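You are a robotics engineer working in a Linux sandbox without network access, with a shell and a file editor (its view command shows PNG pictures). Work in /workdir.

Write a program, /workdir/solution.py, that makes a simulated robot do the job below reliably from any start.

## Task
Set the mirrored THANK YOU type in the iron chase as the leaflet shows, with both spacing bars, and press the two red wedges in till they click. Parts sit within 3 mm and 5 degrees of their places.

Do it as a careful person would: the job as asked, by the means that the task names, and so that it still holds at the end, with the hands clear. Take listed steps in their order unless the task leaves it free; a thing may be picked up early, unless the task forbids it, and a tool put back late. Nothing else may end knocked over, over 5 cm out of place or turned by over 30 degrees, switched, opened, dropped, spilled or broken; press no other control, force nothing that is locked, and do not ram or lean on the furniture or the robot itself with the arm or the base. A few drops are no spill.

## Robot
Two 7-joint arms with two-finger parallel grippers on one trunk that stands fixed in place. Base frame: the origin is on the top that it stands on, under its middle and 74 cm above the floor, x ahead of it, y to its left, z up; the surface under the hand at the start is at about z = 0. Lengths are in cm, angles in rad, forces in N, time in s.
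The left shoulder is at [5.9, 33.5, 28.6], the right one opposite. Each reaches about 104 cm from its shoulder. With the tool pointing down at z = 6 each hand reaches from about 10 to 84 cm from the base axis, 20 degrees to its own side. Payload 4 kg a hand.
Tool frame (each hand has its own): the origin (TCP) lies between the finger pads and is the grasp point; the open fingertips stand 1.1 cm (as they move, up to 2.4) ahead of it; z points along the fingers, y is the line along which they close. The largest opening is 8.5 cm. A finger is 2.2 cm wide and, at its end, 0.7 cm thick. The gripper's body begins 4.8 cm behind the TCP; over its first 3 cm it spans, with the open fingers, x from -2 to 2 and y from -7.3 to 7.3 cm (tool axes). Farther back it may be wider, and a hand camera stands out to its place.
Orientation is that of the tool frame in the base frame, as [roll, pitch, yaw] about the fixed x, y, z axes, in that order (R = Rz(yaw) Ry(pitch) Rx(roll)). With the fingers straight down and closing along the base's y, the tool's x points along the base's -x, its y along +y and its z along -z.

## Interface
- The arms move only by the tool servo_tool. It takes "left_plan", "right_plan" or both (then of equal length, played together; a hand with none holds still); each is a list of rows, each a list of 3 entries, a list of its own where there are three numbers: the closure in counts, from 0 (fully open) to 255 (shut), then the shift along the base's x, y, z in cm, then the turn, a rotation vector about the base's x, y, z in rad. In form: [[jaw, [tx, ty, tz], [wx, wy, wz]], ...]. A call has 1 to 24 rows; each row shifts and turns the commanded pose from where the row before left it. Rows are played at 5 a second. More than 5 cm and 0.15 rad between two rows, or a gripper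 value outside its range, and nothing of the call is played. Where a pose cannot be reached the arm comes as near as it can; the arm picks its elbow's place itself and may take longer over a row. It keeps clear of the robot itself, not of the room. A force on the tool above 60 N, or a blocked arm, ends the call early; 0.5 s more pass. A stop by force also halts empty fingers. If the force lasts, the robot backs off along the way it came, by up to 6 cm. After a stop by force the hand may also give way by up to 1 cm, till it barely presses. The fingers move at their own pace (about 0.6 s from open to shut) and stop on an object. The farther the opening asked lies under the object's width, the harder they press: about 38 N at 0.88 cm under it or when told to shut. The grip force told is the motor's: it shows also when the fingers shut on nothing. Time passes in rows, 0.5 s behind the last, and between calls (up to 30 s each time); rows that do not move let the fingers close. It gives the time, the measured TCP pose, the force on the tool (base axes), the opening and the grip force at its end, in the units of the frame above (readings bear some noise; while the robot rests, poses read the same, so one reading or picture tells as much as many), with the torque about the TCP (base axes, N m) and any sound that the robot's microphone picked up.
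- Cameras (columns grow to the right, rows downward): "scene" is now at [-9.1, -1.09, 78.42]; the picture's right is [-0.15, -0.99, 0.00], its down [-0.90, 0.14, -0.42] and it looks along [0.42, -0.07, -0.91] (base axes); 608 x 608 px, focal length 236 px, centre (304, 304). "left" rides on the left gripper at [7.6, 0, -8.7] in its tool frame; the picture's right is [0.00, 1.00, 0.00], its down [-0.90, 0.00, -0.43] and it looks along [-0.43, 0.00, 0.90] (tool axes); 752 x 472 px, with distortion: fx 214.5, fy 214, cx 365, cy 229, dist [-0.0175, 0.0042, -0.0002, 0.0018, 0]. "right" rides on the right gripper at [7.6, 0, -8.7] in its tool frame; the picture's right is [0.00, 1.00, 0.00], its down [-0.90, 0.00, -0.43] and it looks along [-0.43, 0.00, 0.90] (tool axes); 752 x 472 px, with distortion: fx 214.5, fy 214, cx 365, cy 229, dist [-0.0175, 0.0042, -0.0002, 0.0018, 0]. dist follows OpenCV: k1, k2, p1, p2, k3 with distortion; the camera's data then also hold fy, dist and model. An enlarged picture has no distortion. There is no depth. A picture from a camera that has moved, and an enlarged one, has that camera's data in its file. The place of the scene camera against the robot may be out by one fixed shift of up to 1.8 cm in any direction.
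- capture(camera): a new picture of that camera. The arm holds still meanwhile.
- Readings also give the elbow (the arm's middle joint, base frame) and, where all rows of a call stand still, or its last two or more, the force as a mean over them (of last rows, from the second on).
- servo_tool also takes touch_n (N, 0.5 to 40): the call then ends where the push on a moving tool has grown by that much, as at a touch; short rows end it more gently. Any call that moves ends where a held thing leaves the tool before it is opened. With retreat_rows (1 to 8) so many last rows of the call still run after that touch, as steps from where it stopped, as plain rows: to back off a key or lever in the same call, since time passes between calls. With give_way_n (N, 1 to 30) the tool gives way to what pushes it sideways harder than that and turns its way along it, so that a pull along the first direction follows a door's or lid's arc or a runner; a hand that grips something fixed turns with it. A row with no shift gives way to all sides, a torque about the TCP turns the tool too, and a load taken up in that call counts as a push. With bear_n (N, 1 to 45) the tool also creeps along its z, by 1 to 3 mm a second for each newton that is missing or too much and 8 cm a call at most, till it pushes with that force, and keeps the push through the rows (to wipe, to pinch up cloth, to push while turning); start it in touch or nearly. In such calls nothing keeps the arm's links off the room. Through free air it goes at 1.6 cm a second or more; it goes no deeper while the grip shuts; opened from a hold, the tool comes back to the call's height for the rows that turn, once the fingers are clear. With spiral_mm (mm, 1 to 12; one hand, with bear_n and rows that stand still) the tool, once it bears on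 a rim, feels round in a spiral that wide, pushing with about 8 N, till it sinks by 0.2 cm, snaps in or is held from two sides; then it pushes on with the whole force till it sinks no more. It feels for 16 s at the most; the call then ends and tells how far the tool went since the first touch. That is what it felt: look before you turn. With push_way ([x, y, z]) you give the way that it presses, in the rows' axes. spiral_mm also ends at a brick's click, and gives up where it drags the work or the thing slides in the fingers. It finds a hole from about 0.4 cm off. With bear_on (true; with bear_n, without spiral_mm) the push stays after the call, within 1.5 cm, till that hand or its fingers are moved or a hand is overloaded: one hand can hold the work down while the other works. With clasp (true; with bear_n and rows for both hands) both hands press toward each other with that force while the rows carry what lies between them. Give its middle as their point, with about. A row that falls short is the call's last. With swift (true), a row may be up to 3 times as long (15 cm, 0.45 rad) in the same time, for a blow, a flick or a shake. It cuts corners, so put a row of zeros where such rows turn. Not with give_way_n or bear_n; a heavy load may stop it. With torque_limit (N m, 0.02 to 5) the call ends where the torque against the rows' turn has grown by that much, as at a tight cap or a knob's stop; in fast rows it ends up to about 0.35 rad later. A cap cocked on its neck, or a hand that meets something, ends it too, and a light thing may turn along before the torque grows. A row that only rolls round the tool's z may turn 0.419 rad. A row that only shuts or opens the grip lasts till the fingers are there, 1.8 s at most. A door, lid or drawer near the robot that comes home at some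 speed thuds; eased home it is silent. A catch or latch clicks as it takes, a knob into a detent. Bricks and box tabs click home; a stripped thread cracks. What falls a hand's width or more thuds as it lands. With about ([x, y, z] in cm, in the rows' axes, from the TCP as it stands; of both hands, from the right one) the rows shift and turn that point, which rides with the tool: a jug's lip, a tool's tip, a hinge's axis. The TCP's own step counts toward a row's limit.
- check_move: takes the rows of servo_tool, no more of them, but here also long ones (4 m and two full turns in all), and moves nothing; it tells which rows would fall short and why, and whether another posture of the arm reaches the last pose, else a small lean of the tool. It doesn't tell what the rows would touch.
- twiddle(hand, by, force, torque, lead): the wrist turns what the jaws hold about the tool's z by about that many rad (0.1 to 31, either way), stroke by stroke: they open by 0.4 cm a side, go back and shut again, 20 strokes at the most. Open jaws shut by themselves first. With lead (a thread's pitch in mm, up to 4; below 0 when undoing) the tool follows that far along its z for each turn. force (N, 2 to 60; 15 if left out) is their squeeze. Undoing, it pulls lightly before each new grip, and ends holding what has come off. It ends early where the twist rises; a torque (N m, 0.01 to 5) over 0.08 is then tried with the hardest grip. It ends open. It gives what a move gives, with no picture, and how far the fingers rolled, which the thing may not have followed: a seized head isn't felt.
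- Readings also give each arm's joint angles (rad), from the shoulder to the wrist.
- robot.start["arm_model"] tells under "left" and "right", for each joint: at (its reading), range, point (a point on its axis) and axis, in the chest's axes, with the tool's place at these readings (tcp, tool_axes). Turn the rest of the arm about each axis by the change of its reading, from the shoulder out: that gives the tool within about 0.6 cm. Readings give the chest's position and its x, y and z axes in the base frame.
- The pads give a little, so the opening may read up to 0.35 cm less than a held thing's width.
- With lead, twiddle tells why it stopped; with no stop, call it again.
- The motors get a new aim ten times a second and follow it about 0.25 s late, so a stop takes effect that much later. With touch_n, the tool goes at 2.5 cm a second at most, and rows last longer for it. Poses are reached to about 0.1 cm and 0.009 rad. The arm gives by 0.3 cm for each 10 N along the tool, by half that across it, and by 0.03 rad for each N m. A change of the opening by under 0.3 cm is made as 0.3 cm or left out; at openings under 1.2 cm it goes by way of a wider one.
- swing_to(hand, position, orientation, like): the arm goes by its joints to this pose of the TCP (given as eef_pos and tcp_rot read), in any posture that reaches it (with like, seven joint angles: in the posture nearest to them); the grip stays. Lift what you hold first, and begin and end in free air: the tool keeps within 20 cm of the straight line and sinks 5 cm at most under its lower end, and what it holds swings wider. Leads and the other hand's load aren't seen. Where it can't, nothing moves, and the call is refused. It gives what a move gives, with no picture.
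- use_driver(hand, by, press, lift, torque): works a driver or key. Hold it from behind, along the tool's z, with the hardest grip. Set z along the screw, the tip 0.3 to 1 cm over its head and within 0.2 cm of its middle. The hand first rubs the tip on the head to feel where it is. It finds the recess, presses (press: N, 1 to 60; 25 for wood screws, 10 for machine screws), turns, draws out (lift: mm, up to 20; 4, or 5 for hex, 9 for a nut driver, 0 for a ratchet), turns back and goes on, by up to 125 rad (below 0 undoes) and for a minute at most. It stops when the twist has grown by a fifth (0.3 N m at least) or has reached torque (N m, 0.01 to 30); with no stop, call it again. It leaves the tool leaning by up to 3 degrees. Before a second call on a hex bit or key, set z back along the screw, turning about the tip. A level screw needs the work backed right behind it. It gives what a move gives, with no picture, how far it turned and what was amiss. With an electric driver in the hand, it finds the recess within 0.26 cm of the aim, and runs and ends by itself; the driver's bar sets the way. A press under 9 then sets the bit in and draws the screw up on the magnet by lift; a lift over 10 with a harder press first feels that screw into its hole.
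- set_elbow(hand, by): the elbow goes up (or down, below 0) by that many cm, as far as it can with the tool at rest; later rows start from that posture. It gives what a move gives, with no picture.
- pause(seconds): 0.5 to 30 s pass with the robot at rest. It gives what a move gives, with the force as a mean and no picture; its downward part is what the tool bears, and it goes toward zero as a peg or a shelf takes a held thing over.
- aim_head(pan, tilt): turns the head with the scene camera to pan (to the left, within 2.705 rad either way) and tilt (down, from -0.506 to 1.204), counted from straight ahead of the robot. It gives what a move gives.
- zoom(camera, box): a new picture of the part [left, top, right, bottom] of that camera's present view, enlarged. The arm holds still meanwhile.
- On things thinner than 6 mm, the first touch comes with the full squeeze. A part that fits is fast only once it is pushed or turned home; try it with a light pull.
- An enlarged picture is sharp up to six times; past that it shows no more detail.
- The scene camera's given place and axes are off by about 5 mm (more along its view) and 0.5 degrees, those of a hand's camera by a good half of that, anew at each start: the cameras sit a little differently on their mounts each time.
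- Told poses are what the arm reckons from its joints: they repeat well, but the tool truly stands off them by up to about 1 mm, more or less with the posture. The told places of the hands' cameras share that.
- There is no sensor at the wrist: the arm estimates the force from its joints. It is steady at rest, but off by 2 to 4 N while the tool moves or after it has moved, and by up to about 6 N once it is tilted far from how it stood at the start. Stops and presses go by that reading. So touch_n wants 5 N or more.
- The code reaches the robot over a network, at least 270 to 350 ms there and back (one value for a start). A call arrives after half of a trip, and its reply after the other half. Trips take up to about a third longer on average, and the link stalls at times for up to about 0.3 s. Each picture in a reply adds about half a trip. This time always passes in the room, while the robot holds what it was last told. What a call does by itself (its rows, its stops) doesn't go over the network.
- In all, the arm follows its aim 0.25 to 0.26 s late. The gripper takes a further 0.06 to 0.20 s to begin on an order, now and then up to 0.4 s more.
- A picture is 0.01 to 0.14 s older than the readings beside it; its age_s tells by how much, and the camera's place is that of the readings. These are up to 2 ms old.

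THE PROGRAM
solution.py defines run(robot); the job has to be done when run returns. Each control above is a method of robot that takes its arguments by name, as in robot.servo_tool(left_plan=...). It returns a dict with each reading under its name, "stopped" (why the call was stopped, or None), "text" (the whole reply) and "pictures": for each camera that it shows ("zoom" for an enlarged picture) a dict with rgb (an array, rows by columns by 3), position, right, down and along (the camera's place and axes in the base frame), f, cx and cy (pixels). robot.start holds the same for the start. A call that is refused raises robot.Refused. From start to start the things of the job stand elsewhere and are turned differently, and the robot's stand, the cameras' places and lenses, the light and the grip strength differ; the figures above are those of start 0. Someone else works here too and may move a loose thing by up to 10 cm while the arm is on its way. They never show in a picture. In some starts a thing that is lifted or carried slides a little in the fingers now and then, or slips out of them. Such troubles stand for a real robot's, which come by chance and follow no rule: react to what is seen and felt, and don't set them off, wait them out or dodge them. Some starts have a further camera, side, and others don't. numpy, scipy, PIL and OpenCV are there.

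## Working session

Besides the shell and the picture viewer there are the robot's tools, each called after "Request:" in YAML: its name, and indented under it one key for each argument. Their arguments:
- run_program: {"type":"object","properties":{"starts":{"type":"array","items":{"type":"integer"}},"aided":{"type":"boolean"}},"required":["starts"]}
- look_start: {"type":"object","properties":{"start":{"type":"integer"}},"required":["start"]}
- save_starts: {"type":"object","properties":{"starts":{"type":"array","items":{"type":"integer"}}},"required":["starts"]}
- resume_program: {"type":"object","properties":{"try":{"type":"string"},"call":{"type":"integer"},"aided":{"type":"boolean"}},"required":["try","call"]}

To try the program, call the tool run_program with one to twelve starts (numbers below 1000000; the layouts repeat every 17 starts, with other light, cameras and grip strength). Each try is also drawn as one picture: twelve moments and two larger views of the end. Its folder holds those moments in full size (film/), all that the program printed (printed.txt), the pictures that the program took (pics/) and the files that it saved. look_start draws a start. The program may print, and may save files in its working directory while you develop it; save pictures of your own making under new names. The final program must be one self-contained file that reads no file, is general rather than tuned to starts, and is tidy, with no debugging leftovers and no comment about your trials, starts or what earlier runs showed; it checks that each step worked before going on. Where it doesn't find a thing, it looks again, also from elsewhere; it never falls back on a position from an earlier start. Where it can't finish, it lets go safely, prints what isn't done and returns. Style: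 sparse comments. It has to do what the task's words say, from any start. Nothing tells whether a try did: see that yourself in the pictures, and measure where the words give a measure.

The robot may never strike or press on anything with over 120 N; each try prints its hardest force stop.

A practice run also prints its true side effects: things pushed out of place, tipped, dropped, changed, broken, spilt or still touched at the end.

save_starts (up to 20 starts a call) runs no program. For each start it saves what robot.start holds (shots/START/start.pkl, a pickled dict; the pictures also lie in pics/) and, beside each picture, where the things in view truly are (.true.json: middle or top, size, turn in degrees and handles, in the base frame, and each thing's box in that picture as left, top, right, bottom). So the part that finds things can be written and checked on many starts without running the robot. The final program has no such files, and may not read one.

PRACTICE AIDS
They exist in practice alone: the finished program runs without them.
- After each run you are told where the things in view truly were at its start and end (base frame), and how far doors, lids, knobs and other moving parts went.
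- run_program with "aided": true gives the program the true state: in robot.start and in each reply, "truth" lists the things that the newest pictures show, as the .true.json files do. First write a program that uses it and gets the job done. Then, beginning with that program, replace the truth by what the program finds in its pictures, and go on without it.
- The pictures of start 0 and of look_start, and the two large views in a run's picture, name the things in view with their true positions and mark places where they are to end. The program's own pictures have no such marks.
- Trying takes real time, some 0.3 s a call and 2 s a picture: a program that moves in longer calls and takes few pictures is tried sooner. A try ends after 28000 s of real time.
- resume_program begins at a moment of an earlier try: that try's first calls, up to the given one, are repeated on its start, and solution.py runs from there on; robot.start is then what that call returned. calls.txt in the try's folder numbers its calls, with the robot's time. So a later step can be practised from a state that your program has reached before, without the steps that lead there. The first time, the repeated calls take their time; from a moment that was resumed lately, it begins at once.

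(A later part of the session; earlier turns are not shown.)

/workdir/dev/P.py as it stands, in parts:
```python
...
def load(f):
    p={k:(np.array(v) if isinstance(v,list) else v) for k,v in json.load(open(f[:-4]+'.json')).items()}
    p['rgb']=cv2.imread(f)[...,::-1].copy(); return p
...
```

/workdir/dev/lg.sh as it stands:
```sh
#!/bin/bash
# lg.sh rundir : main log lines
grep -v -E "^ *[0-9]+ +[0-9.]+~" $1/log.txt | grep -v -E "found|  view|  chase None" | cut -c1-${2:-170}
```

```bash
cd /workdir; dev/lg.sh runs/012_start1 150 | awk 'NR<=400' | grep -v "  chase \[" | tail -75
```

```text
 457 729.3     stop: stopped in row 17 (left hand): the force on the tool changed by as much as was asked; the commanded pose now l [-0.5, -0.7, 5.1]
 457 729.3    pressed 0.06 [-0.5, -0.7, 5.1]
 460 732.8    SET wedge [0.00 -0.07 0.01 yaw -1.2 tilt 0.0] 0.64
 462 735.4     miss [ 0.84  0.62 -1.4 ] [ 1.25  0.46  0.19  2.12  0.1   0.49 -1.13]
 465 742.9     stop: stopped in row 19 (left hand): the force on the tool changed by as much as was asked; the commanded pose now l [-0.5, 0.9, 6.5]
 465 742.9    pressed 0.1 [-0.5, 0.9, 6.5]
 466 744.8     miss [-0.2  -0.13 -1.83] [ 1.25  0.46  0.19  2.12  0.1   0.49 -1.13]
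 468 746.2    SET wedge [0.00 -0.08 0.01 yaw -0.8 tilt 0.0] 0.63
 473 756.1     stop: stopped in row 19 (left hand): the force on the tool changed by as much as was asked; the commanded pose now l [0.2, 0.0, 5.5]
 473 756.1    pressed 0.1 [0.2, 0.0, 5.5]
 474 758.2     miss [ 0.18 -0.08 -1.88] [ 1.25  0.46  0.19  2.12  0.09  0.49 -1.12]
 476 759.7    SET wedge [0.01 -0.08 0.01 yaw -0.6 tilt 0.0] 0.63
 476 759.7  TROUBLE the wedge is not in its place
 478 762.9     miss [ 0.33 -0.86 -1.21] [ 1.25  0.45  0.19  2.12  0.09  0.5  -1.12]
 482 766.6  PLAN wedge ('left', 0, 0.0) cost 0.0 [19.05 4.22 0.00 yaw -92.2 tilt 0.0] 
 491 780.9    in hand [-0.12 -0.    0.  ] 0.58 free [-0.81  0.03 -0.66] [0.  0.1 0. ] 0.89
 494 785.5     stop: stopped in row 6 (left hand): the force on the tool changed by as much as was asked; the commanded pose now li [0.7, -0.5, 2.5]
 494 785.5    leg [0.  0.  2.2] at [-0.01  0.05  2.53] [0.7, -0.5, 2.5]
 494 785.5  TROUBLE caught
 500 791.9     stop: stopped in row 6 (left hand): the force on the tool changed by as much as was asked; the commanded pose now li [0.0, -0.1, 3.0]
 500 791.9    leg [0.  0.  2.2] at [0.   0.   2.53] [0.0, -0.1, 3.0]
 500 791.9  TROUBLE caught
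 506 798.3     stop: stopped in row 6 (left hand): the force on the tool changed by as much as was asked; the commanded pose now li [0.1, -0.3, 1.7]
 506 798.3    leg [0.  0.  2.2] at [0.01 0.03 2.53] [0.1, -0.3, 1.7]
 506 798.3  TROUBLE caught
 506 798.3  TROUBLE the wedge does not go in
 512 808.0  PLAN wedge ('left', 0, 0.0) cost 0.6 [19.00 4.00 0.00 yaw -92.4 tilt 0.0] 
 521 818.3    in hand [-0.04 -0.    0.  ] 0.56 free [-0.74  0.01 -0.67] [0.   0.09 0.  ] 0.91
 524 823.0     stop: stopped in row 6 (left hand): the force on the tool changed by as much as was asked; the commanded pose now li [0.2, -0.4, 2.3]
 524 823.0    leg [0.  0.  2.2] at [-0.01 -0.01  2.52] [0.2, -0.4, 2.3]
 524 823.0  TROUBLE caught
 530 829.7     stop: stopped in row 6 (left hand): the force on the tool changed by as much as was asked; the commanded pose now li [0.8, 0.8, 1.8]
 530 829.7    leg [0.  0.  2.2] at [-0.01 -0.    2.53] [0.8, 0.8, 1.8]
 530 829.7  TROUBLE caught
 536 836.6     stop: stopped in row 6 (left hand): the force on the tool changed by as much as was asked; the commanded pose now li [-0.1, -0.7, 2.5]
 536 836.6    leg [0.  0.  2.2] at [0.03 0.04 2.53] [-0.1, -0.7, 2.5]
 536 836.6  TROUBLE caught
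 536 836.6  TROUBLE the wedge does not go in
 542 846.4  PLAN wedge ('left', 0, 0.0) cost 0.3 [19.00 4.00 0.00 yaw -92.5 tilt 0.0] 
 551 857.6    in hand [-0.09  0.   -0.  ] 0.62 free [-0.8   0.01 -0.69] [0.   0.09 0.  ] 0.91
 554 862.4     stop: stopped in row 6 (left hand): the force on the tool changed by as much as was asked; the commanded pose now li [0.0, -0.7, 2.4]
 554 862.4    leg [0.  0.  2.2] at [ 0.02 -0.02  2.52] [0.0, -0.7, 2.4]
 554 862.4  TROUBLE caught
 560 869.4     stop: stopped in row 6 (left hand): the force on the tool changed by as much as was asked; the commanded pose now li [-0.5, -0.7, 2.2]
 560 869.4    leg [0.  0.  2.2] at [ 0.05 -0.05  2.52] [-0.5, -0.7, 2.2]
 560 869.4  TROUBLE caught
 566 875.8     stop: stopped in row 6 (left hand): the force on the tool changed by as much as was asked; the commanded pose now li [0.4, 0.5, 2.4]
 566 875.8    leg [0.  0.  2.2] at [0.03 0.01 2.52] [0.4, 0.5, 2.4]
 566 875.8  TROUBLE caught
 566 875.8  TROUBLE the wedge does not go in
 572 885.7  PLAN wedge ('left', 0, 0.0) cost 0.0 [19.00 4.00 0.00 yaw -92.2 tilt 0.0] 
 581 896.4    in hand [-0.06  0.   -0.  ] 0.58 free [-0.78 -0.   -0.7 ] [0.   0.09 0.  ] 0.91
 584 901.2     stop: stopped in row 6 (left hand): the force on the tool changed by as much as was asked; the commanded pose now li [-1.2, -0.2, 2.0]
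 584 901.2    leg [0.  0.  2.2] at [0.06 0.01 2.51] [-1.2, -0.2, 2.0]
 584 901.2  TROUBLE caught
 590 907.8     stop: stopped in row 6 (left hand): the force on the tool changed by as much as was asked; the commanded pose now li [1.4, -0.5, 1.5]
 590 907.8    leg [0.  0.  2.2] at [ 0.08 -0.01  2.5 ] [1.4, -0.5, 1.5]
 590 907.8  TROUBLE caught
 596 914.5     stop: stopped in row 6 (left hand): the force on the tool changed by as much as was asked; the commanded pose now li [0.0, 0.0, 1.3]
 596 914.5    leg [0.  0.  2.2] at [0.02 0.06 2.52] [0.0, 0.0, 1.3]
 596 914.5  TROUBLE caught
 596 914.5  TROUBLE the wedge does not go in
 602 924.4  PLAN wedge ('left', 0, 0.0) cost 0.0 [19.00 4.00 0.00 yaw -92.1 tilt 0.0] 
 611 935.3    in hand [-0.01 -0.    0.  ] 0.54 free [-0.67  0.01 -0.63] [0.   0.09 0.01] 0.88
 614 939.9     stop: stopped in row 6 (left hand): the force on the tool changed by as much as was asked; the commanded pose now li [-0.7, -0.3, 1.7]
 614 939.9    leg [0.  0.  2.2] at [0.07 0.06 2.54] [-0.7, -0.3, 1.7]
 614 939.9  TROUBLE caught
 620 946.6     stop: stopped in row 6 (left hand): the force on the tool changed by as much as was asked; the commanded pose now li [-0.2, -0.9, 1.2]
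 620 946.6    leg [0.  0.  2.2] at [ 0.02 -0.03  2.55] [-0.2, -0.9, 1.2]
 620 946.6  TROUBLE caught
 626 953.0     stop: stopped in row 6 (left hand): the force on the tool changed by as much as was asked; the commanded pose now li [0.6, -0.7, 2.1]
 626 953.0    leg [0.  0.  2.2] at [ 0.03 -0.05  2.53] [0.6, -0.7, 2.1]
 626 953.0  TROUBLE caught
 626 953.0  TROUBLE the wedge does not go in
 632 963.1  END the wedge does not go in
```

```bash
cd /workdir; dev/lg.sh runs/012_start4 190 | grep -v "  chase \[" | tail -50
```

```text
 319 494.0     check: left hand would fall short: row 13, 14, 15, 16, 17, 18, 19, 20, 21, 22, 23, 24 (row 13: joint 1 at its end (1 is at the shoulder); short by 2.1 cm and 0.244 rad; anothe
 320 494.0     check: left hand would fall short: row 12, 13, 14, 15, 16, 17, 18, 19, 20, 21, 22, 23, 24 (row 12: joint 1 at its end (1 is at the shoulder); short by 1.2 cm and 0.122 rad; an
 321 494.0     check: left hand would fall short: row 13, 14, 15, 16, 17, 18, 19, 20, 21, 22, 23, 24 (row 13: joint 1 at its end (1 is at the shoulder); short by 0.8 cm and 0.105 rad; anothe
 322 494.0     check: left hand would fall short: row 13, 14, 15, 16, 17, 18, 19, 20, 21, 22, 23, 24 (row 13: joint 1 at its end (1 is at the shoulder); short by 1.7 cm and 0.227 rad; anothe
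 323 494.0     check: left hand would fall short: row 12, 13, 14, 15, 16, 17, 18, 19, 20, 21, 22, 23, 24 (row 12: joint 1 at its end (1 is at the shoulder); short by 0.6 cm and 0.07 rad; ano
 324 494.0     check: left hand would fall short: row 11, 12, 13, 14, 15, 16, 17, 18, 19, 20, 21, 22, 23, 24 (row 11: joint 1 at its end (1 is at the shoulder); short by 0.6 cm and 0.07 rad;
 324 494.0  TROUBLE there is no clear way
 330 505.0  PLAN O ('left', 0, 0.0) cost 0.0 [43.00 10.00 0.00 yaw 32.8 tilt 0.0] 
 337 512.1     check: left hand would fall short: row 10, 11, 12, 13, 14, 15, 16, 17, 18, 19, 20, 21 (row 10: joint 1 at its end (1 is at the shoulder); short by 0.9 cm and 0.105 rad; anothe
 338 512.1     check: left hand would fall short: row 10, 11, 12, 13, 14, 15, 16, 17, 18, 19, 20, 21 (row 10: joint 1 at its end (1 is at the shoulder); short by 0.9 cm and 0.105 rad; anothe
 339 512.1     check: left hand would fall short: row 12, 13, 14, 15, 16, 17, 18, 19, 20, 21, 22, 23, 24 (row 12: joint 1 at its end (1 is at the shoulder); short by 0.8 cm and 0.105 rad; an
 340 512.1     check: left hand would fall short: row 11, 12, 13, 14, 15, 16, 17, 18, 19, 20, 21, 22, 23, 24 (row 11: joint 1 at its end (1 is at the shoulder); short by 0.8 cm and 0.105 rad
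 341 512.1     check: left hand would fall short: row 12, 13, 14, 15, 16, 17, 18, 19, 20, 21, 22, 23, 24 (row 12: joint 1 at its end (1 is at the shoulder); short by 0.5 cm and 0.035 rad; an
 342 512.1     check: left hand would fall short: row 11, 12, 13, 14, 15, 16, 17, 18, 19, 20, 21, 22, 23, 24 (row 11: joint 1 at its end (1 is at the shoulder); short by 0.6 cm and 0.07 rad;
 342 512.1  TROUBLE there is no clear way
 348 522.4  PLAN O ('left', 0, 0.0) cost 0.0 [43.00 10.00 0.00 yaw 32.8 tilt 0.0] 
 355 529.7     check: left hand would fall short: row 10, 11, 12, 13, 14, 15, 16, 17, 18, 19, 20, 21 (row 10: joint 1 at its end (1 is at the shoulder); short by 1.2 cm and 0.122 rad; anothe
 356 529.7     check: left hand would fall short: row 10, 11, 12, 13, 14, 15, 16, 17, 18, 19, 20, 21 (row 10: joint 1 at its end (1 is at the shoulder); short by 1.2 cm and 0.122 rad; anothe
 357 529.7     check: left hand would fall short: row 12, 13, 14, 15, 16, 17, 18, 19, 20, 21, 22, 23, 24 (row 12: joint 1 at its end (1 is at the shoulder); short by 0.8 cm and 0.105 rad; an
 358 529.7     check: left hand would fall short: row 11, 12, 13, 14, 15, 16, 17, 18, 19, 20, 21, 22, 23, 24 (row 11: joint 1 at its end (1 is at the shoulder); short by 0.8 cm and 0.105 rad
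 359 529.7     check: left hand would fall short: row 12, 13, 14, 15, 16, 17, 18, 19, 20, 21, 22, 23, 24 (row 12: joint 1 at its end (1 is at the shoulder); short by 0.6 cm and 0.052 rad; an
 360 529.7     check: left hand would fall short: row 11, 12, 13, 14, 15, 16, 17, 18, 19, 20, 21, 22, 23, 24 (row 11: joint 1 at its end (1 is at the shoulder); short by 0.6 cm and 0.052 rad
 360 529.7  TROUBLE there is no clear way
 366 540.2  PLAN O ('left', 0, 0.0) cost 0.0 [43.00 10.00 0.00 yaw 32.8 tilt 0.0] 
 373 547.4     check: left hand would fall short: row 13, 14, 15, 16, 17, 18, 19, 20, 21, 22, 23, 24 (row 13: joint 1 at its end (1 is at the shoulder); short by 2.0 cm and 0.244 rad; anothe
 374 547.4     check: left hand would fall short: row 12, 13, 14, 15, 16, 17, 18, 19, 20, 21, 22, 23, 24 (row 12: joint 1 at its end (1 is at the shoulder); short by 1.1 cm and 0.122 rad; an
 375 547.4     check: left hand would fall short: row 13, 14, 15, 16, 17, 18, 19, 20, 21, 22, 23, 24 (row 13: joint 1 at its end (1 is at the shoulder); short by 0.8 cm and 0.105 rad; anothe
 376 547.4     check: left hand would fall short: row 13, 14, 15, 16, 17, 18, 19, 20, 21, 22, 23, 24 (row 13: joint 1 at its end (1 is at the shoulder); short by 1.6 cm and 0.227 rad; anothe
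 377 547.4     check: left hand would fall short: row 12, 13, 14, 15, 16, 17, 18, 19, 20, 21, 22, 23, 24 (row 12: joint 1 at its end (1 is at the shoulder); short by 0.6 cm and 0.052 rad; an
 378 547.4     check: left hand would fall short: row 11, 12, 13, 14, 15, 16, 17, 18, 19, 20, 21, 22, 23, 24 (row 11: joint 1 at its end (1 is at the shoulder); short by 0.6 cm and 0.052 rad
 378 547.4  TROUBLE there is no clear way
 384 558.5  PLAN O ('left', 0, 0.0) cost 0.0 [43.00 10.00 0.00 yaw 32.7 tilt 0.0] 
 391 565.6     check: left hand would fall short: row 13, 14, 15, 16, 17, 18, 19, 20, 21, 22, 23, 24 (row 13: joint 1 at its end (1 is at the shoulder); short by 2.1 cm and 0.244 rad; anothe
 392 565.6     check: left hand would fall short: row 12, 13, 14, 15, 16, 17, 18, 19, 20, 21, 22, 23, 24 (row 12: joint 1 at its end (1 is at the shoulder); short by 1.1 cm and 0.122 rad; an
 393 565.6     check: left hand would fall short: row 13, 14, 15, 16, 17, 18, 19, 20, 21, 22, 23, 24 (row 13: joint 1 at its end (1 is at the shoulder); short by 0.8 cm and 0.105 rad; anothe
 394 565.6     check: left hand would fall short: row 13, 14, 15, 16, 17, 18, 19, 20, 21, 22, 23, 24 (row 13: joint 1 at its end (1 is at the shoulder); short by 1.6 cm and 0.227 rad; anothe
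 395 565.6     check: left hand would fall short: row 12, 13, 14, 15, 16, 17, 18, 19, 20, 21, 22, 23, 24 (row 12: joint 1 at its end (1 is at the shoulder); short by 0.4 cm and 0.035 rad; an
 396 565.6     check: left hand would fall short: row 11, 12, 13, 14, 15, 16, 17, 18, 19, 20, 21, 22, 23, 24 (row 11: joint 1 at its end (1 is at the shoulder); short by 0.4 cm and 0.035 rad
 396 565.6  TROUBLE there is no clear way
 402 576.6  PLAN O ('left', 0, 0.0) cost 0.0 [43.00 10.00 0.00 yaw 32.7 tilt 0.0] 
 409 583.9     check: left hand would fall short: row 13, 14, 15, 16, 17, 18, 19, 20, 21, 22, 23, 24 (row 13: joint 1 at its end (1 is at the shoulder); short by 2.1 cm and 0.244 rad; anothe
 410 583.9     check: left hand would fall short: row 12, 13, 14, 15, 16, 17, 18, 19, 20, 21, 22, 23, 24 (row 12: joint 1 at its end (1 is at the shoulder); short by 1.1 cm and 0.122 rad; an
 411 583.9     check: left hand would fall short: row 13, 14, 15, 16, 17, 18, 19, 20, 21, 22, 23, 24 (row 13: joint 1 at its end (1 is at the shoulder); short by 0.7 cm and 0.105 rad; anothe
 412 583.9     check: left hand would fall short: row 13, 14, 15, 16, 17, 18, 19, 20, 21, 22, 23, 24 (row 13: joint 1 at its end (1 is at the shoulder); short by 1.6 cm and 0.227 rad; anothe
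 413 583.9     check: left hand would fall short: row 12, 13, 14, 15, 16, 17, 18, 19, 20, 21, 22, 23, 24 (row 12: joint 1 at its end (1 is at the shoulder); short by 0.5 cm and 0.052 rad; an
 414 583.9     check: left hand would fall short: row 11, 12, 13, 14, 15, 16, 17, 18, 19, 20, 21, 22, 23, 24 (row 11: joint 1 at its end (1 is at the shoulder); short by 0.5 cm and 0.052 rad
 414 583.9  TROUBLE there is no clear way
 420 594.9  END there is no clear way
 422 596.9    ELBOW [32.58, 39.31, 60.5] wall 44.0
 422 596.9     stop: stopped in row 5 (left hand): the arm was blocked (upper arm on something outside); the commanded pose is now  [-1.2, -5.1, 1.7]
```

```bash
cd /workdir; grep -E "miss|PLAN|ELBOW" runs/012_start4/log.txt | awk '$1<330' | grep -E -A1 "PLAN|ELBOW|~    miss" | awk '/PLAN/{print;n=0;next} /ELBOW/{print;next} {n++; if(n==1||n==3)print}' | cut -c1-130; python - <<'EOF'
import pickle
st=pickle.load(open('/workdir/shots/4/start.pkl','rb'))
for k,v in st['arm_model']['left'].items(): print(k,v)
EOF
```

```text
  25  35.7~    miss [ 0.  -0.4 -0.6] [-1.42 -0.01 -0.54  1.45 -0.01  1.71  0.03]
  40  57.3~    miss [-0.35 -0.17  0.2 ] [ 0.36  0.15 -0.45  1.64  0.07  1.37 -0.08]
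  48  57.3  PLAN K ('right', 0, 0.0) cost 2.3 [20.27 17.83 0.00 yaw -1.1 tilt 0.0] 
  50  69.6~    miss [ 0.14 -0.33 -0.35] [ 0.   -0.02 -0.13  1.46 -0.    1.71  0.01]
  55  81.5~    miss [-0.05 -0.22  0.34] [-1.72 -0.59 -2.19  2.09 -0.69  0.8   0.76]
  61  86.7  PLAN K ('right', 0, 0.0) cost 2.3 [20.27 17.83 0.00 yaw -1.1 tilt 0.0] 
  63  93.3~    miss [0.   0.53 0.08] [-1.52 -1.03 -1.71  1.86 -1.07  1.31 -1.45]
  69 102.5~    miss [ 0.2  -0.35 -0.31] [-1.69 -0.61 -2.14  2.09 -0.71  0.84  0.79]
  72 105.1  PLAN K ('right', 0, 0.0) cost 2.3 [20.27 17.83 0.00 yaw -1.1 tilt 0.0] 
  74 111.6~    miss [ 0.51  0.43 -0.37] [-1.52 -1.06 -1.68  1.86 -1.1   1.34 -1.44]
  80 124.8~    miss [0.19 0.27 0.74] [-2.18 -0.56 -2.76  1.88 -0.3   0.75  2.81]
  99 152.3  PLAN N ('left', 0, 0.0) cost 3.0 [47.51 -12.42 0.00 yaw -161.8 tilt 0.0] 
 102 159.8~    miss [-0.04 -0.42 -0.28] [-1.81 -0.   -0.94  1.44 -0.    1.71  0.02]
 108 174.5~    miss [-0.17  0.21  0.15] [ 0.92  0.54 -0.02  1.88  0.02  0.72 -0.01]
 131 214.5  PLAN A ('left', 0, 0.0) cost 1.3 [11.72 -20.62 0.00 yaw 133.8 tilt 0.0] 
 133 218.8~    miss [-0.32 -0.38  0.01] [ 1.49  0.78  0.04  1.47 -0.04  0.9  -0.63]
 139 230.4~    miss [ 0.14  0.31 -0.19] [ 1.27  0.77  0.64  1.68 -0.57  0.89 -1.95]
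 149 242.9  PLAN H ('right', 0, 0.0) cost 0.5 [29.06 28.73 0.00 yaw -170.1 tilt 0.0] 
 151 248.3~    miss [-0.43  0.03 -0.03] [ 0.9  -0.07  0.71  1.49  0.04  1.7  -0.04]
 156 258.6~    miss [-0.22  0.07  0.27] [-1.57 -1.47 -1.43  0.88 -1.58  1.74 -0.52]
 170 278.7  PLAN T ('left', 0, 0.0) cost 0.0 [31.38 9.83 0.00 yaw -119.8 tilt 0.0] 
 172 285.2~    miss [-0.36 -0.4  -0.11] [-2.7  -0.34 -1.28  1.43 -0.33  1.8   0.51]
 176 292.4~    miss [-0.27  0.16 -0.51] [ 0.96  0.53  0.31  2.18 -0.35  0.48  1.71]
 192 314.0  PLAN bar ('left', 0, 0.0) cost 0.0 [43.03 17.20 0.00 yaw -22.5 tilt 0.0] 
 194 318.4~    miss [ 0.14  0.25 -0.16] [ 0.94  0.67  0.8   1.99 -0.69  0.78  0.66]
 200 328.6~    miss [-0.12 -0.13  0.24] [ 1.25  0.71  0.49  1.76 -0.44  0.79  1.03]
 221 357.1  PLAN heart ('left', 0, 0.0) cost 1.3 [15.54 -11.33 0.00 yaw 70.5 tilt 0.0] 
 223 360.7~    miss [ 0.24 -0.45  0.22] [ 1.64  0.65  0.41  1.8  -0.35  0.77  0.87]
 229 368.4~    miss [-0.41  0.35  0.25] [ 1.65  0.65  0.52  1.85 -0.46  0.75  0.59]
 235 373.2  PLAN heart ('left', 0, 0.0) cost 5.2 [16.18 -10.86 0.00 yaw 83.8 tilt 0.0] 
 237 377.5~    miss [-0.02  0.1  -0.24] [ 1.66  0.65  0.47  1.82 -0.41  0.77  0.71]
 244 391.8~    miss [0.34 0.03 0.19] [ 1.63  0.91  1.23  1.94 -1.    1.09 -1.52]
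 254 404.2  PLAN U ('right', 0, 0.0) cost 1.1 [16.36 -5.95 0.00 yaw 133.2 tilt 0.0] 
 256 409.8~    miss [ 0.04  0.54 -0.23] [ 2.13  0.11  2.2   1.49 -0.09  1.72  0.19]
 260 418.8~    miss [-0.33 -0.05 -0.29] [-1.67 -0.47 -2.7   2.34 -0.51  0.41 -1.42]
 274 441.1  PLAN O ('left', 0, 0.0) cost 0.0 [43.74 9.68 0.00 yaw 33.0 tilt 0.0] 
 276 447.6~    miss [-0.11  0.2  -0.06] [-2.26  0.21 -1.68  1.44  0.21  1.73 -0.24]
 280 453.7~    miss [-0.13 -0.19  0.02] [ 3.06 -0.87  2.2   1.86  0.91  0.91 -1.89]
 294 468.6  PLAN O ('left', 0, 0.0) cost 0.0 [43.00 10.00 0.00 yaw 32.8 tilt 0.0] 
 296 470.5~    miss [-0.48  0.02 -0.2 ] [ 3.01 -0.86  2.1   1.88  0.91  0.98 -1.91]
 308 479.8~    miss [ 0.5   0.36 -0.29] [ 3.01 -0.87  2.11  1.89  0.93  0.96 -1.92]
 312 486.5  PLAN O ('left', 0, 0.0) cost 0.0 [43.00 10.00 0.00 yaw 32.8 tilt 0.0] 
 314 488.3~    miss [ 0.18  0.03 -0.74] [ 3.01 -0.86  2.1   1.88  0.91  0.97 -1.91]
 326 498.5~    miss [0.28 0.07 0.38] [ 3.01 -0.87  2.1   1.88  0.92  0.97 -1.92]
at [-0.07226, 0.38746, -0.70058, 1.6832, 0.26808, 1.16937, 2.44311]
range [[-3.05433, 3.05433], [-2.19911, 2.19911], [-3.05433, 3.05433], [0.03491, 2.53073], [-3.05433, 3.05433], [-2.04204, 2.04204], [-3.05433, 3.05433]]
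point [[6.0, 33.0, -12.83], [5.96, 33.54, 0.0], [13.84, 34.75, 19.48], [21.43, 34.81, 39.12], [35.78, 21.97, 31.12], [43.24, 15.69, 26.98], [43.23, 15.68, 10.24]]
axis [[0.0, 0.0, -1.0], [-0.0721, 0.9974, 0.0], [0.3768, 0.0273, 0.9259], [0.5402, 0.8055, -0.2436], [0.7054, -0.5913, -0.3909], [0.6425, 0.7663, 0.0003], [0.0001, 0.0004, -1.0]]
slides [False, False, False, False, False, False, False]
tcp [43.23, 15.69, -3.97]
tool_axes [[-1.0, -0.0007, -0.0001], [-0.0007, 1.0, 0.0004], [0.0001, 0.0004, -1.0]]
```

```bash
cd /workdir; grep -v -E "~ +(id|miss|go|chase\?)" runs/012_start1/log.txt | awk '$1>395 && $1<462' | cut -c1-170; echo ======; dev/lg.sh runs/012_start2 150 | grep -E "TROUBLE|chase|PLAN" | head -40
```

```text
 396 639.4~   leg [0.  0.  2.2] at [ 0.02 -0.05  2.16] [-0.6, -0.7, 1.3]
 397 641.1     stop: stopped in row 4 (left hand): the force on the tool changed by as much as was asked; the commanded pose now li [0.1, -0.8, 2.1]
 397 641.1    leg [0.   0.   1.17] at [ 0.05 -0.02  2.01] [0.1, -0.8, 2.1]
 397 641.1  TROUBLE caught
 397 641.1  TROUBLE the wedge does not go in
 400 643.8~   in hand [-0.  0. -0.] 0.83 free [-0.01 -0.   -0.01] [0. 0. 0.] 0.83
 401 647.5     stop: stopped in row 10 (left hand): the force on the tool changed by as much as was asked; the commanded pose now l [0.7, -0.3, 2.5]
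 403 650.9  PLAN wedge ('left', 0, 0.0) cost 0.0 [19.00 4.00 0.00 yaw -92.1 tilt 0.0] 
 406 653.1~   close wedge [19.03 4.33 0.00 yaw -92.1 tilt 0.0] 0.73
 409 659.0~   width 2.4 2.4 dz -0.03
 412 661.7    in hand [0.11 0.   0.  ] 0.58 free [ 0.36 -0.    0.26] [-0.   -0.03 -0.  ] 0.85
 413 661.7~   chase [31.53 -2.72 0.00 yaw -92.2 tilt 0.0] 0.91
 415 666.2~   leg [0.  0.  2.2] at [-0.03  0.    2.22] [0.2, 0.6, 2.4]
 416 667.9     stop: stopped in row 4 (left hand): the force on the tool changed by as much as was asked; the commanded pose now li [-0.5, 0.7, 1.9]
 416 667.9    leg [0.   0.   1.11] at [-0.03  0.03  2.01] [-0.5, 0.7, 1.9]
 416 667.9  TROUBLE caught
 419 669.9~   in hand [-0.01 -0.   -0.  ] 0.83 free [-0.01  0.   -0.  ] [-0.  0. -0.] 0.83
 420 669.9~   chase [31.55 -2.73 0.00 yaw -92.2 tilt 0.0] 0.9
 422 674.6~   leg [0.  0.  2.2] at [0.   0.02 2.17] [1.0, -0.6, 1.1]
 423 676.2     stop: stopped in row 4 (left hand): the force on the tool changed by as much as was asked; the commanded pose now li [-0.2, -1.0, 1.9]
 423 676.2    leg [0.   0.   1.11] at [0.03 0.02 1.99] [-0.2, -1.0, 1.9]
 423 676.2  TROUBLE caught
 426 678.2~   in hand [-0.  0.  0.] 0.83 free [-0.01  0.    0.  ] [-0.    0.01 -0.  ] 0.83
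 427 678.2~   chase [31.56 -2.77 0.00 yaw -92.2 tilt 0.0] 0.91
 429 682.8~   leg [0.  0.  2.2] at [-0.    0.05  2.23] [-0.8, -1.1, 1.1]
 430 684.5     stop: stopped in row 4 (left hand): the force on the tool changed by as much as was asked; the commanded pose now li [-0.8, -0.7, 2.1]
 430 684.5    leg [0.   0.   1.11] at [0.01 0.05 2.01] [-0.8, -0.7, 2.1]
 430 684.5  TROUBLE caught
 430 684.5  TROUBLE the wedge does not go in
 433 687.4~   in hand [-0. -0.  0.] 0.83 free [-0.  0.  0.] [0. 0. 0.] 0.83
 434 691.0     stop: stopped in row 10 (left hand): the force on the tool changed by as much as was asked; the commanded pose now l [0.0, -0.7, 1.6]
 436 694.7  PLAN wedge ('left', 1, 0.15) cost 0.9 [46.62 -25.63 0.00 yaw -161.3 tilt 0.0] 
 439 699.3~   close wedge [46.50 -25.37 0.00 yaw -161.0 tilt 0.0] 1.0
 442 705.2~   width 2.99 3.0 dz -0.04
 445 709.4~   in hand [-0.    0.05  0.  ] 1.0 free [0.   0.05 0.01] [-0. -0. -0.] 1.0
 446 709.4~   chase [31.54 -2.71 0.00 yaw -92.1 tilt 0.0] 0.92
 448 713.9~   leg [0.  0.  2.2] at [ 0.01 -0.    2.14] [0.5, -0.9, 1.4]
 449 716.0~   leg [0.   0.   0.92] at [ 0.01 -0.    0.97] [0.4, -1.0, 3.5]
 450 716.0~   in hand [ 0. -0.  0.] 0.87 free [ 0.   -0.03  0.02] [-0.03  0.    0.  ] 0.87
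 450 716.0~   seat [0.01 -0.01 0.17 yaw -0.1 tilt 0.2] [0.97 0.96 0.98 0.97]
 457 729.3     stop: stopped in row 17 (left hand): the force on the tool changed by as much as was asked; the commanded pose now l [-0.5, -0.7, 5.1]
 457 729.3    pressed 0.06 [-0.5, -0.7, 5.1]
 460 732.8    SET wedge [0.00 -0.07 0.01 yaw -1.2 tilt 0.0] 0.64
======
   2   0.0    chase ('[32.83 53.44 0.33 yaw -92.0 tilt 0.3]', 0.980053186416626)
  44  53.8  PLAN K ('left', 0, 0.0) cost 2.5 [40.67 70.73 0.00 yaw 84.3 tilt 0.0] 
  47  73.7    chase [32.85 52.98 0.19 yaw -92.0 tilt 0.2] 0.88
  50  80.3    chase [33.38 53.32 0.22 yaw -92.0 tilt 0.1] 0.89
  53  87.0    chase [32.76 53.45 0.22 yaw -92.0 tilt 0.3] 0.81
  72 119.3  PLAN N ('left', 0, 0.0) cost 0.0 [29.81 73.60 0.00 yaw -46.5 tilt 0.0] 
  83 138.0    chase [33.12 53.24 0.00 yaw -92.2 tilt 0.0] 0.8
  91 150.6  PLAN A ('left', 0, 0.0) cost 0.7 [33.72 67.48 0.00 yaw 113.3 tilt 0.0] 
 103 171.9    chase [33.08 53.31 0.00 yaw -92.2 tilt 0.0] 0.82
 111 184.3  PLAN H ('left', 0, 0.0) cost 0.0 [5.92 78.66 0.00 yaw -167.9 tilt 0.0] 
 129 211.6  PLAN T ('left', 0, 0.0) cost 0.0 [37.60 36.00 0.00 yaw 173.8 tilt 0.0] 
 135 222.4  TROUBLE the grip missed the T
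 141 228.3  PLAN T ('left', 0, 0.0) cost 0.0 [33.40 29.84 0.00 yaw 171.6 tilt 0.0] 
 151 244.7    chase [33.04 53.27 0.00 yaw -92.0 tilt 0.0] 0.78
 161 259.2  PLAN bar ('left', 0, 0.0) cost 0.0 [28.04 83.87 0.00 yaw 162.4 tilt 0.0] 
 171 275.6    chase [33.06 53.27 0.00 yaw -92.1 tilt 0.0] 0.69
 190 304.7  PLAN heart ('left', 1, -0.3) cost 4.9 [14.32 48.58 0.00 yaw 142.1 tilt 0.0] via [19.00 56.00 0.00 yaw 180.0 tilt 0.0]
 202 326.6  PLAN heart ('left', 0, 0.0) cost 0.0 [19.00 56.00 0.00 yaw 180.0 tilt 0.0] 
 220 353.6  PLAN U ('left', 0, 0.0) cost 0.0 [43.84 37.89 0.00 yaw 150.7 tilt 0.0] 
 230 371.1    chase [33.12 53.32 0.00 yaw -92.0 tilt 0.0] 0.81
 238 383.8  PLAN O ('left', 0, 0.0) cost 0.0 [39.18 75.88 0.00 yaw -103.5 tilt 0.0] 
 248 396.8    chase [33.08 53.26 0.00 yaw -92.1 tilt 0.0] 0.63
 248 396.8  TROUBLE the chase is not where it was
 254 407.6  PLAN O ('left', 0, 0.0) cost 0.0 [33.00 68.00 0.00 yaw -91.8 tilt 0.0] 
 264 418.5    chase [33.11 53.25 0.00 yaw -92.1 tilt 0.0] 0.68
 272 430.8  PLAN Y ('right', 0, 0.0) cost 5.0 [19.04 34.44 0.00 yaw 1.0 tilt 0.0] via [27.00 28.00 0.00 yaw 135.0 tilt 0.0]
 287 463.6  PLAN Y ('left', 0, -0.15) cost 0.9 [27.00 28.00 0.00 yaw 135.0 tilt 0.0] 
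 301 490.2    chase [33.03 53.30 0.00 yaw -92.0 tilt 0.0] 0.69
 309 502.6  PLAN star ('left', 0, 0.0) cost 0.0 [23.35 74.08 0.00 yaw 174.7 tilt 0.0] 
 319 518.6    chase [33.04 53.26 0.00 yaw -91.9 tilt 0.0] 0.65
 319 518.6  TROUBLE the chase is not where it was
 325 529.6  PLAN star ('left', 0, 0.0) cost 0.0 [19.00 60.00 0.00 yaw -92.3 tilt 0.0] 
 335 540.5    chase [33.11 53.27 0.00 yaw -92.1 tilt 0.0] 0.63
 335 540.5  TROUBLE the chase is not where it was
 341 551.4  PLAN star ('left', 0, 0.0) cost 0.0 [19.00 60.00 0.00 yaw -91.5 tilt 0.0] 
 351 562.3    chase [33.06 53.28 0.00 yaw -92.1 tilt 0.0] 0.6
 351 562.3  TROUBLE the chase is not where it was
 357 573.4  PLAN star ('left', 0, 0.0) cost 0.0 [19.00 60.00 0.00 yaw -91.9 tilt 0.0] 
 367 584.4    chase [33.07 53.23 0.00 yaw -92.0 tilt 0.0] 0.65
 367 584.4  TROUBLE the chase is not where it was
```

```bash
cd /workdir; dev/lg.sh runs/012_start3 150 | grep -E "TROUBLE|PLAN|SET|pressed|HEARD|in hand" | head -90; echo =====; dev/lg.sh runs/012_start4 150 | grep -E "TROUBLE|chase|in hand|gone" | head -30
```

```text
 138 217.9  PLAN K ('left', 0, 0.0) cost 1.9 [31.34 80.65 0.00 yaw 159.2 tilt 0.0] 
 158 275.8    in hand [ 0.07 -0.05  0.  ] 0.75 free [ 0.01 -0.05  0.06] [-0.    0.01  0.  ] 0.87
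 167 289.1    SET K [0.06 -0.02 0.01 yaw 0.2 tilt 0.0] 0.93
 167 289.1  PLAN N ('left', 0, 0.0) cost 0.0 [40.06 73.61 0.00 yaw -46.5 tilt 0.0] 
 177 303.3  TROUBLE the chase is not where it was
 183 314.7  PLAN N ('left', 0, 0.0) cost 3.0 [41.00 70.00 0.00 yaw -90.0 tilt 0.0] 
 201 339.3    SET N [0.03 -0.00 0.01 yaw 0.1 tilt 0.0] 0.94
 201 339.3  PLAN A ('left', 0, 0.0) cost 0.0 [41.60 34.12 0.00 yaw 166.4 tilt 0.0] 
 219 369.4    SET A [0.08 0.01 0.00 yaw -0.1 tilt 0.0] 0.98
 219 369.4  PLAN H ('left', 0, 0.0) cost 0.0 [37.04 43.77 0.00 yaw 165.7 tilt 0.0] 
 237 399.8    SET H [0.04 -0.08 0.00 yaw -0.1 tilt 0.1] 0.95
 237 399.8  PLAN T ('left', 0, 0.15) cost 0.9 [34.54 28.53 0.00 yaw 113.6 tilt 0.0] 
 244 414.2  TROUBLE the grip missed the T
 251 421.6  PLAN T ('left', 0, 0.0) cost 1.5 [41.96 29.35 0.00 yaw 114.8 tilt 0.0] 
 261 447.2    in hand [0.02 0.05 0.  ] 0.77 free [0.09 0.04 0.08] [-0.   -0.01 -0.  ] 0.97
 266 455.4  TROUBLE caught
 272 462.0  TROUBLE caught
 278 468.4  TROUBLE caught
 278 468.4  TROUBLE the T does not go in
 284 479.2  PLAN T ('left', 0, 0.0) cost 0.7 [35.00 42.00 0.00 yaw -45.3 tilt 0.0] 
 297 501.0  TROUBLE caught
 303 507.1  TROUBLE caught
 309 513.4  TROUBLE caught
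 309 513.4  TROUBLE the T does not go in
 315 523.3  PLAN T ('left', 0, 0.0) cost 0.0 [35.00 42.00 0.00 yaw -89.8 tilt 0.0] 
 327 538.3  TROUBLE caught
 333 544.5  TROUBLE caught
 339 551.0  TROUBLE caught
 339 551.0  TROUBLE the T does not go in
 345 560.9  PLAN T ('left', 0, 0.0) cost 0.0 [35.00 42.00 0.00 yaw -90.4 tilt 0.0] 
 357 575.9  TROUBLE caught
 363 582.4  TROUBLE caught
 369 588.9  TROUBLE caught
 369 588.9  TROUBLE the T does not go in
 375 598.4  PLAN T ('left', 0, 0.0) cost 0.7 [35.00 42.00 0.00 yaw -90.1 tilt 0.0] 
 387 613.3  TROUBLE caught
 401 630.7    SET T [0.12 -0.11 0.00 yaw -1.6 tilt 0.0] 0.87
 401 630.7  PLAN bar ('left', 0, 0.0) cost 0.0 [44.14 50.57 0.00 yaw -93.1 tilt 0.0] 
 430 674.7    SET bar [-0.01 -0.03 -0.00 yaw -0.1 tilt 0.0] 0.99
 430 674.7  PLAN heart ('left', 0, 0.0) cost 0.0 [26.93 74.37 0.00 yaw -73.8 tilt 0.0] 
 448 700.2    SET heart [0.03 -0.05 0.01 yaw -0.1 tilt 0.1] 0.9
 448 700.2  PLAN U ('left', 0, 0.0) cost 0.0 [15.65 64.05 0.00 yaw -54.5 tilt 0.0] 
 466 726.4    SET U [0.02 -0.07 -0.00 yaw -0.1 tilt 0.0] 0.93
 466 726.4  PLAN O ('left', 0, 0.0) cost 0.0 [38.49 83.34 0.00 yaw -132.2 tilt 0.0] 
 484 753.6    SET O [0.01 0.01 -0.00 yaw 0.0 tilt 0.1] 0.86
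 484 753.6  PLAN Y ('left', 0, -0.15) cost 0.9 [16.58 53.72 0.00 yaw -102.4 tilt 0.0] 
 502 780.0    SET Y [0.07 0.01 0.00 yaw 0.0 tilt 0.0] 0.95
 502 780.0  PLAN star ('left', 0, 0.0) cost 0.1 [16.12 71.34 0.00 yaw -9.7 tilt 0.0] 
 512 796.5  TROUBLE the chase is not where it was
 518 808.2  PLAN star ('left', 0, 0.0) cost 0.0 [31.00 42.00 0.00 yaw -90.1 tilt 0.0] 
 538 835.6    SET star [0.00 0.01 0.01 yaw -0.3 tilt 0.1] 0.99
 538 835.6  PLAN bar ('left', 0, 0.0) cost 3.3 [52.04 82.63 0.00 yaw -11.7 tilt 0.0] 
 568 886.5    SET bar [0.01 -0.20 -0.00 yaw 0.4 tilt 0.0] 0.94
 568 886.5  PLAN wedge ('left', 0, 0.0) cost 0.0 [43.95 63.08 0.00 yaw -103.7 tilt 0.0] 
 577 899.6    in hand [ 0.03 -0.   -0.  ] 0.53 free [-0.23 -0.    0.26] [-0.    0.03  0.  ] 0.83
 581 906.1  TROUBLE caught
 584 908.2    in hand [0.02 0.   0.  ] 0.71 free [0.02 0.   0.02] [-0.   -0.01  0.  ] 0.83
 588 914.6  TROUBLE caught
 591 916.5    in hand [0.04 0.   0.  ] 0.72 free [0.04 0.   0.04] [-0.   -0.03  0.  ] 0.83
 595 923.0  TROUBLE caught
 595 923.0  TROUBLE the wedge does not go in
 598 925.8    in hand [0. 0. 0.] 0.71 free [0.01 0.   0.03] [-0.   -0.04  0.  ] 0.83
 601 933.4  PLAN wedge ('left', 1, 0.0) cost 1.6 [17.00 60.00 0.00 yaw -90.5 tilt 0.0] 
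 622 967.2    HEARD heard: snap
 622 967.2    pressed -0.0 [0.7, -1.8, 0.9]
 625 971.0    SET wedge [-0.04 -0.04 0.01 yaw -0.2 tilt 0.1] 1.0
 625 971.0  PLAN wedge ('left', 0, -0.3) cost 2.6 [24.15 38.17 0.00 yaw -162.5 tilt 0.0] 
 634 986.0    in hand [ 0.01 -0.    0.  ] 0.36 free [-0.22 -0.    0.21] [-0.    0.03  0.  ] 0.8
 638 992.2  TROUBLE caught
 641 994.1    in hand [0.03 0.   0.  ] 0.66 free [0.04 0.   0.01] [-0.   -0.02  0.  ] 0.84
 6451000.4  TROUBLE caught
 6481002.4    in hand [ 0.04 -0.    0.  ] 0.53 free [0.03 0.   0.03] [-0.   -0.02  0.  ] 0.8
 6521008.7  TROUBLE caught
 6521008.7  TROUBLE the wedge does not go in
 6551011.6~   in hand [ 0. -0. -0.] 0.83 free [ 0.01  0.   -0.  ] [-0. -0.  0.] 0.83
 6581019.2  PLAN wedge ('left', 0, -0.15) cost 2.5 [17.00 52.00 0.00 yaw -90.2 tilt 0.0] 
 6671030.6    in hand [ 0.04  0.   -0.  ] 0.52 free [-0.28  0.    0.26] [ 0.    0.03 -0.  ] 0.82
 6711036.9  TROUBLE caught
 6741038.8    in hand [0.02 0.   0.  ] 0.8 free [0.01 0.   0.02] [-0.   -0.01  0.  ] 0.81
 6781045.0  TROUBLE caught
 6811047.0    in hand [0.02 0.   0.  ] 0.72 free [0.02 0.   0.03] [-0.   -0.02  0.  ] 0.82
 6851053.4  TROUBLE caught
 6851053.4  TROUBLE the wedge does not go in
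 6881056.3    in hand [0.01 0.   0.  ] 0.71 free [-0.    0.    0.03] [-0.   -0.02  0.  ] 0.82
 6911063.5  PLAN wedge ('left', 0, -0.15) cost 2.5 [17.00 52.00 0.00 yaw -90.1 tilt 0.0] 
 7001074.2    in hand [0.03 0.   0.  ] 0.51 free [-0.26 -0.    0.24] [-0.    0.02  0.  ] 0.82
 7041080.4  TROUBLE caught
 7071082.4~   in hand [0. 0. 0.] 0.83 free [0. 0. 0.] [-0. -0.  0.] 0.82
 7111088.9  TROUBLE caught
 7141091.0~   in hand [0.01 0.   0.  ] 0.83 free [0.   0.   0.01] [-0. -0.  0.] 0.83
=====
   2   0.0    chase ('[32.93 -4.45 0.30 yaw -90.1 tilt 0.1]', 0.9166998863220215)
  53  74.9    chase [33.08 -4.51 -0.01 yaw -90.0 tilt 0.2] 0.94
  56  81.5    chase [33.02 -4.57 -0.01 yaw -89.9 tilt 0.2] 0.66
  56  81.5  TROUBLE the chase is not where it was
  64  93.3    chase [33.08 -4.47 0.02 yaw -90.0 tilt 0.3] 0.94
  67  99.8    chase [33.02 -4.58 -0.02 yaw -89.9 tilt 0.2] 0.66
  67  99.8  TROUBLE the chase is not where it was
  75 111.6    chase [33.12 -4.51 -0.01 yaw -90.0 tilt 0.2] 0.94
  78 118.1    chase [33.25 -4.57 -0.00 yaw -89.9 tilt 0.3] 0.81
  81 124.8    chase [33.19 -4.37 0.02 yaw -89.9 tilt 0.2] 0.8
 106 167.7    chase [32.98 -4.44 0.34 yaw -90.2 tilt 0.3] 0.81
 109 174.5    chase [33.34 -4.60 0.32 yaw -89.9 tilt 0.3] 0.91
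 112 181.0    chase [33.24 -4.25 0.35 yaw -90.1 tilt 0.1] 0.84
 127 209.6    in hand [-0.  0.  0.] 0.84 free [ 0.21 -0.01  0.21] [-0.   -0.03 -0.  ] 0.94
 141 230.4    chase [33.21 -4.45 0.00 yaw -90.0 tilt 0.0] 0.84
 161 266.5    in hand [-0.06 -0.   -0.  ] 0.68 free [ 0.02  0.   -0.15] [ 0.    0.01 -0.  ] 0.95
 162 266.5    chase [33.19 -4.52 0.00 yaw -89.9 tilt 0.0] 0.84
 188 308.8    in hand [-0.   -0.01 -0.  ] 0.78 free [-0.17 -0.01 -0.15] [0.   0.03 0.  ] 0.76
 229 368.4  TROUBLE stopped in row 6 (left hand): the held thing left the tool; the commanded pose is now the measured one
 245 391.8    in hand [-0.26  0.02 -0.  ] 0.55 free [-0.06 -0.01 -0.24] [ 0.   -0.02 -0.  ] 0.87
 266 428.4    chase [33.20 -4.49 0.00 yaw -89.9 tilt 0.0] 0.81
 288 457.3  TROUBLE there is no clear way
 306 476.1  TROUBLE there is no clear way
 309 479.8    in hand [-0.07  0.02  0.  ] 0.79 free [-0.02  0.02  0.04] [-0.   -0.01  0.  ] 0.88
 324 494.0  TROUBLE there is no clear way
 342 512.1  TROUBLE there is no clear way
 360 529.7  TROUBLE there is no clear way
 378 547.4  TROUBLE there is no clear way
 396 565.6  TROUBLE there is no clear way
 414 583.9  TROUBLE there is no clear way
```

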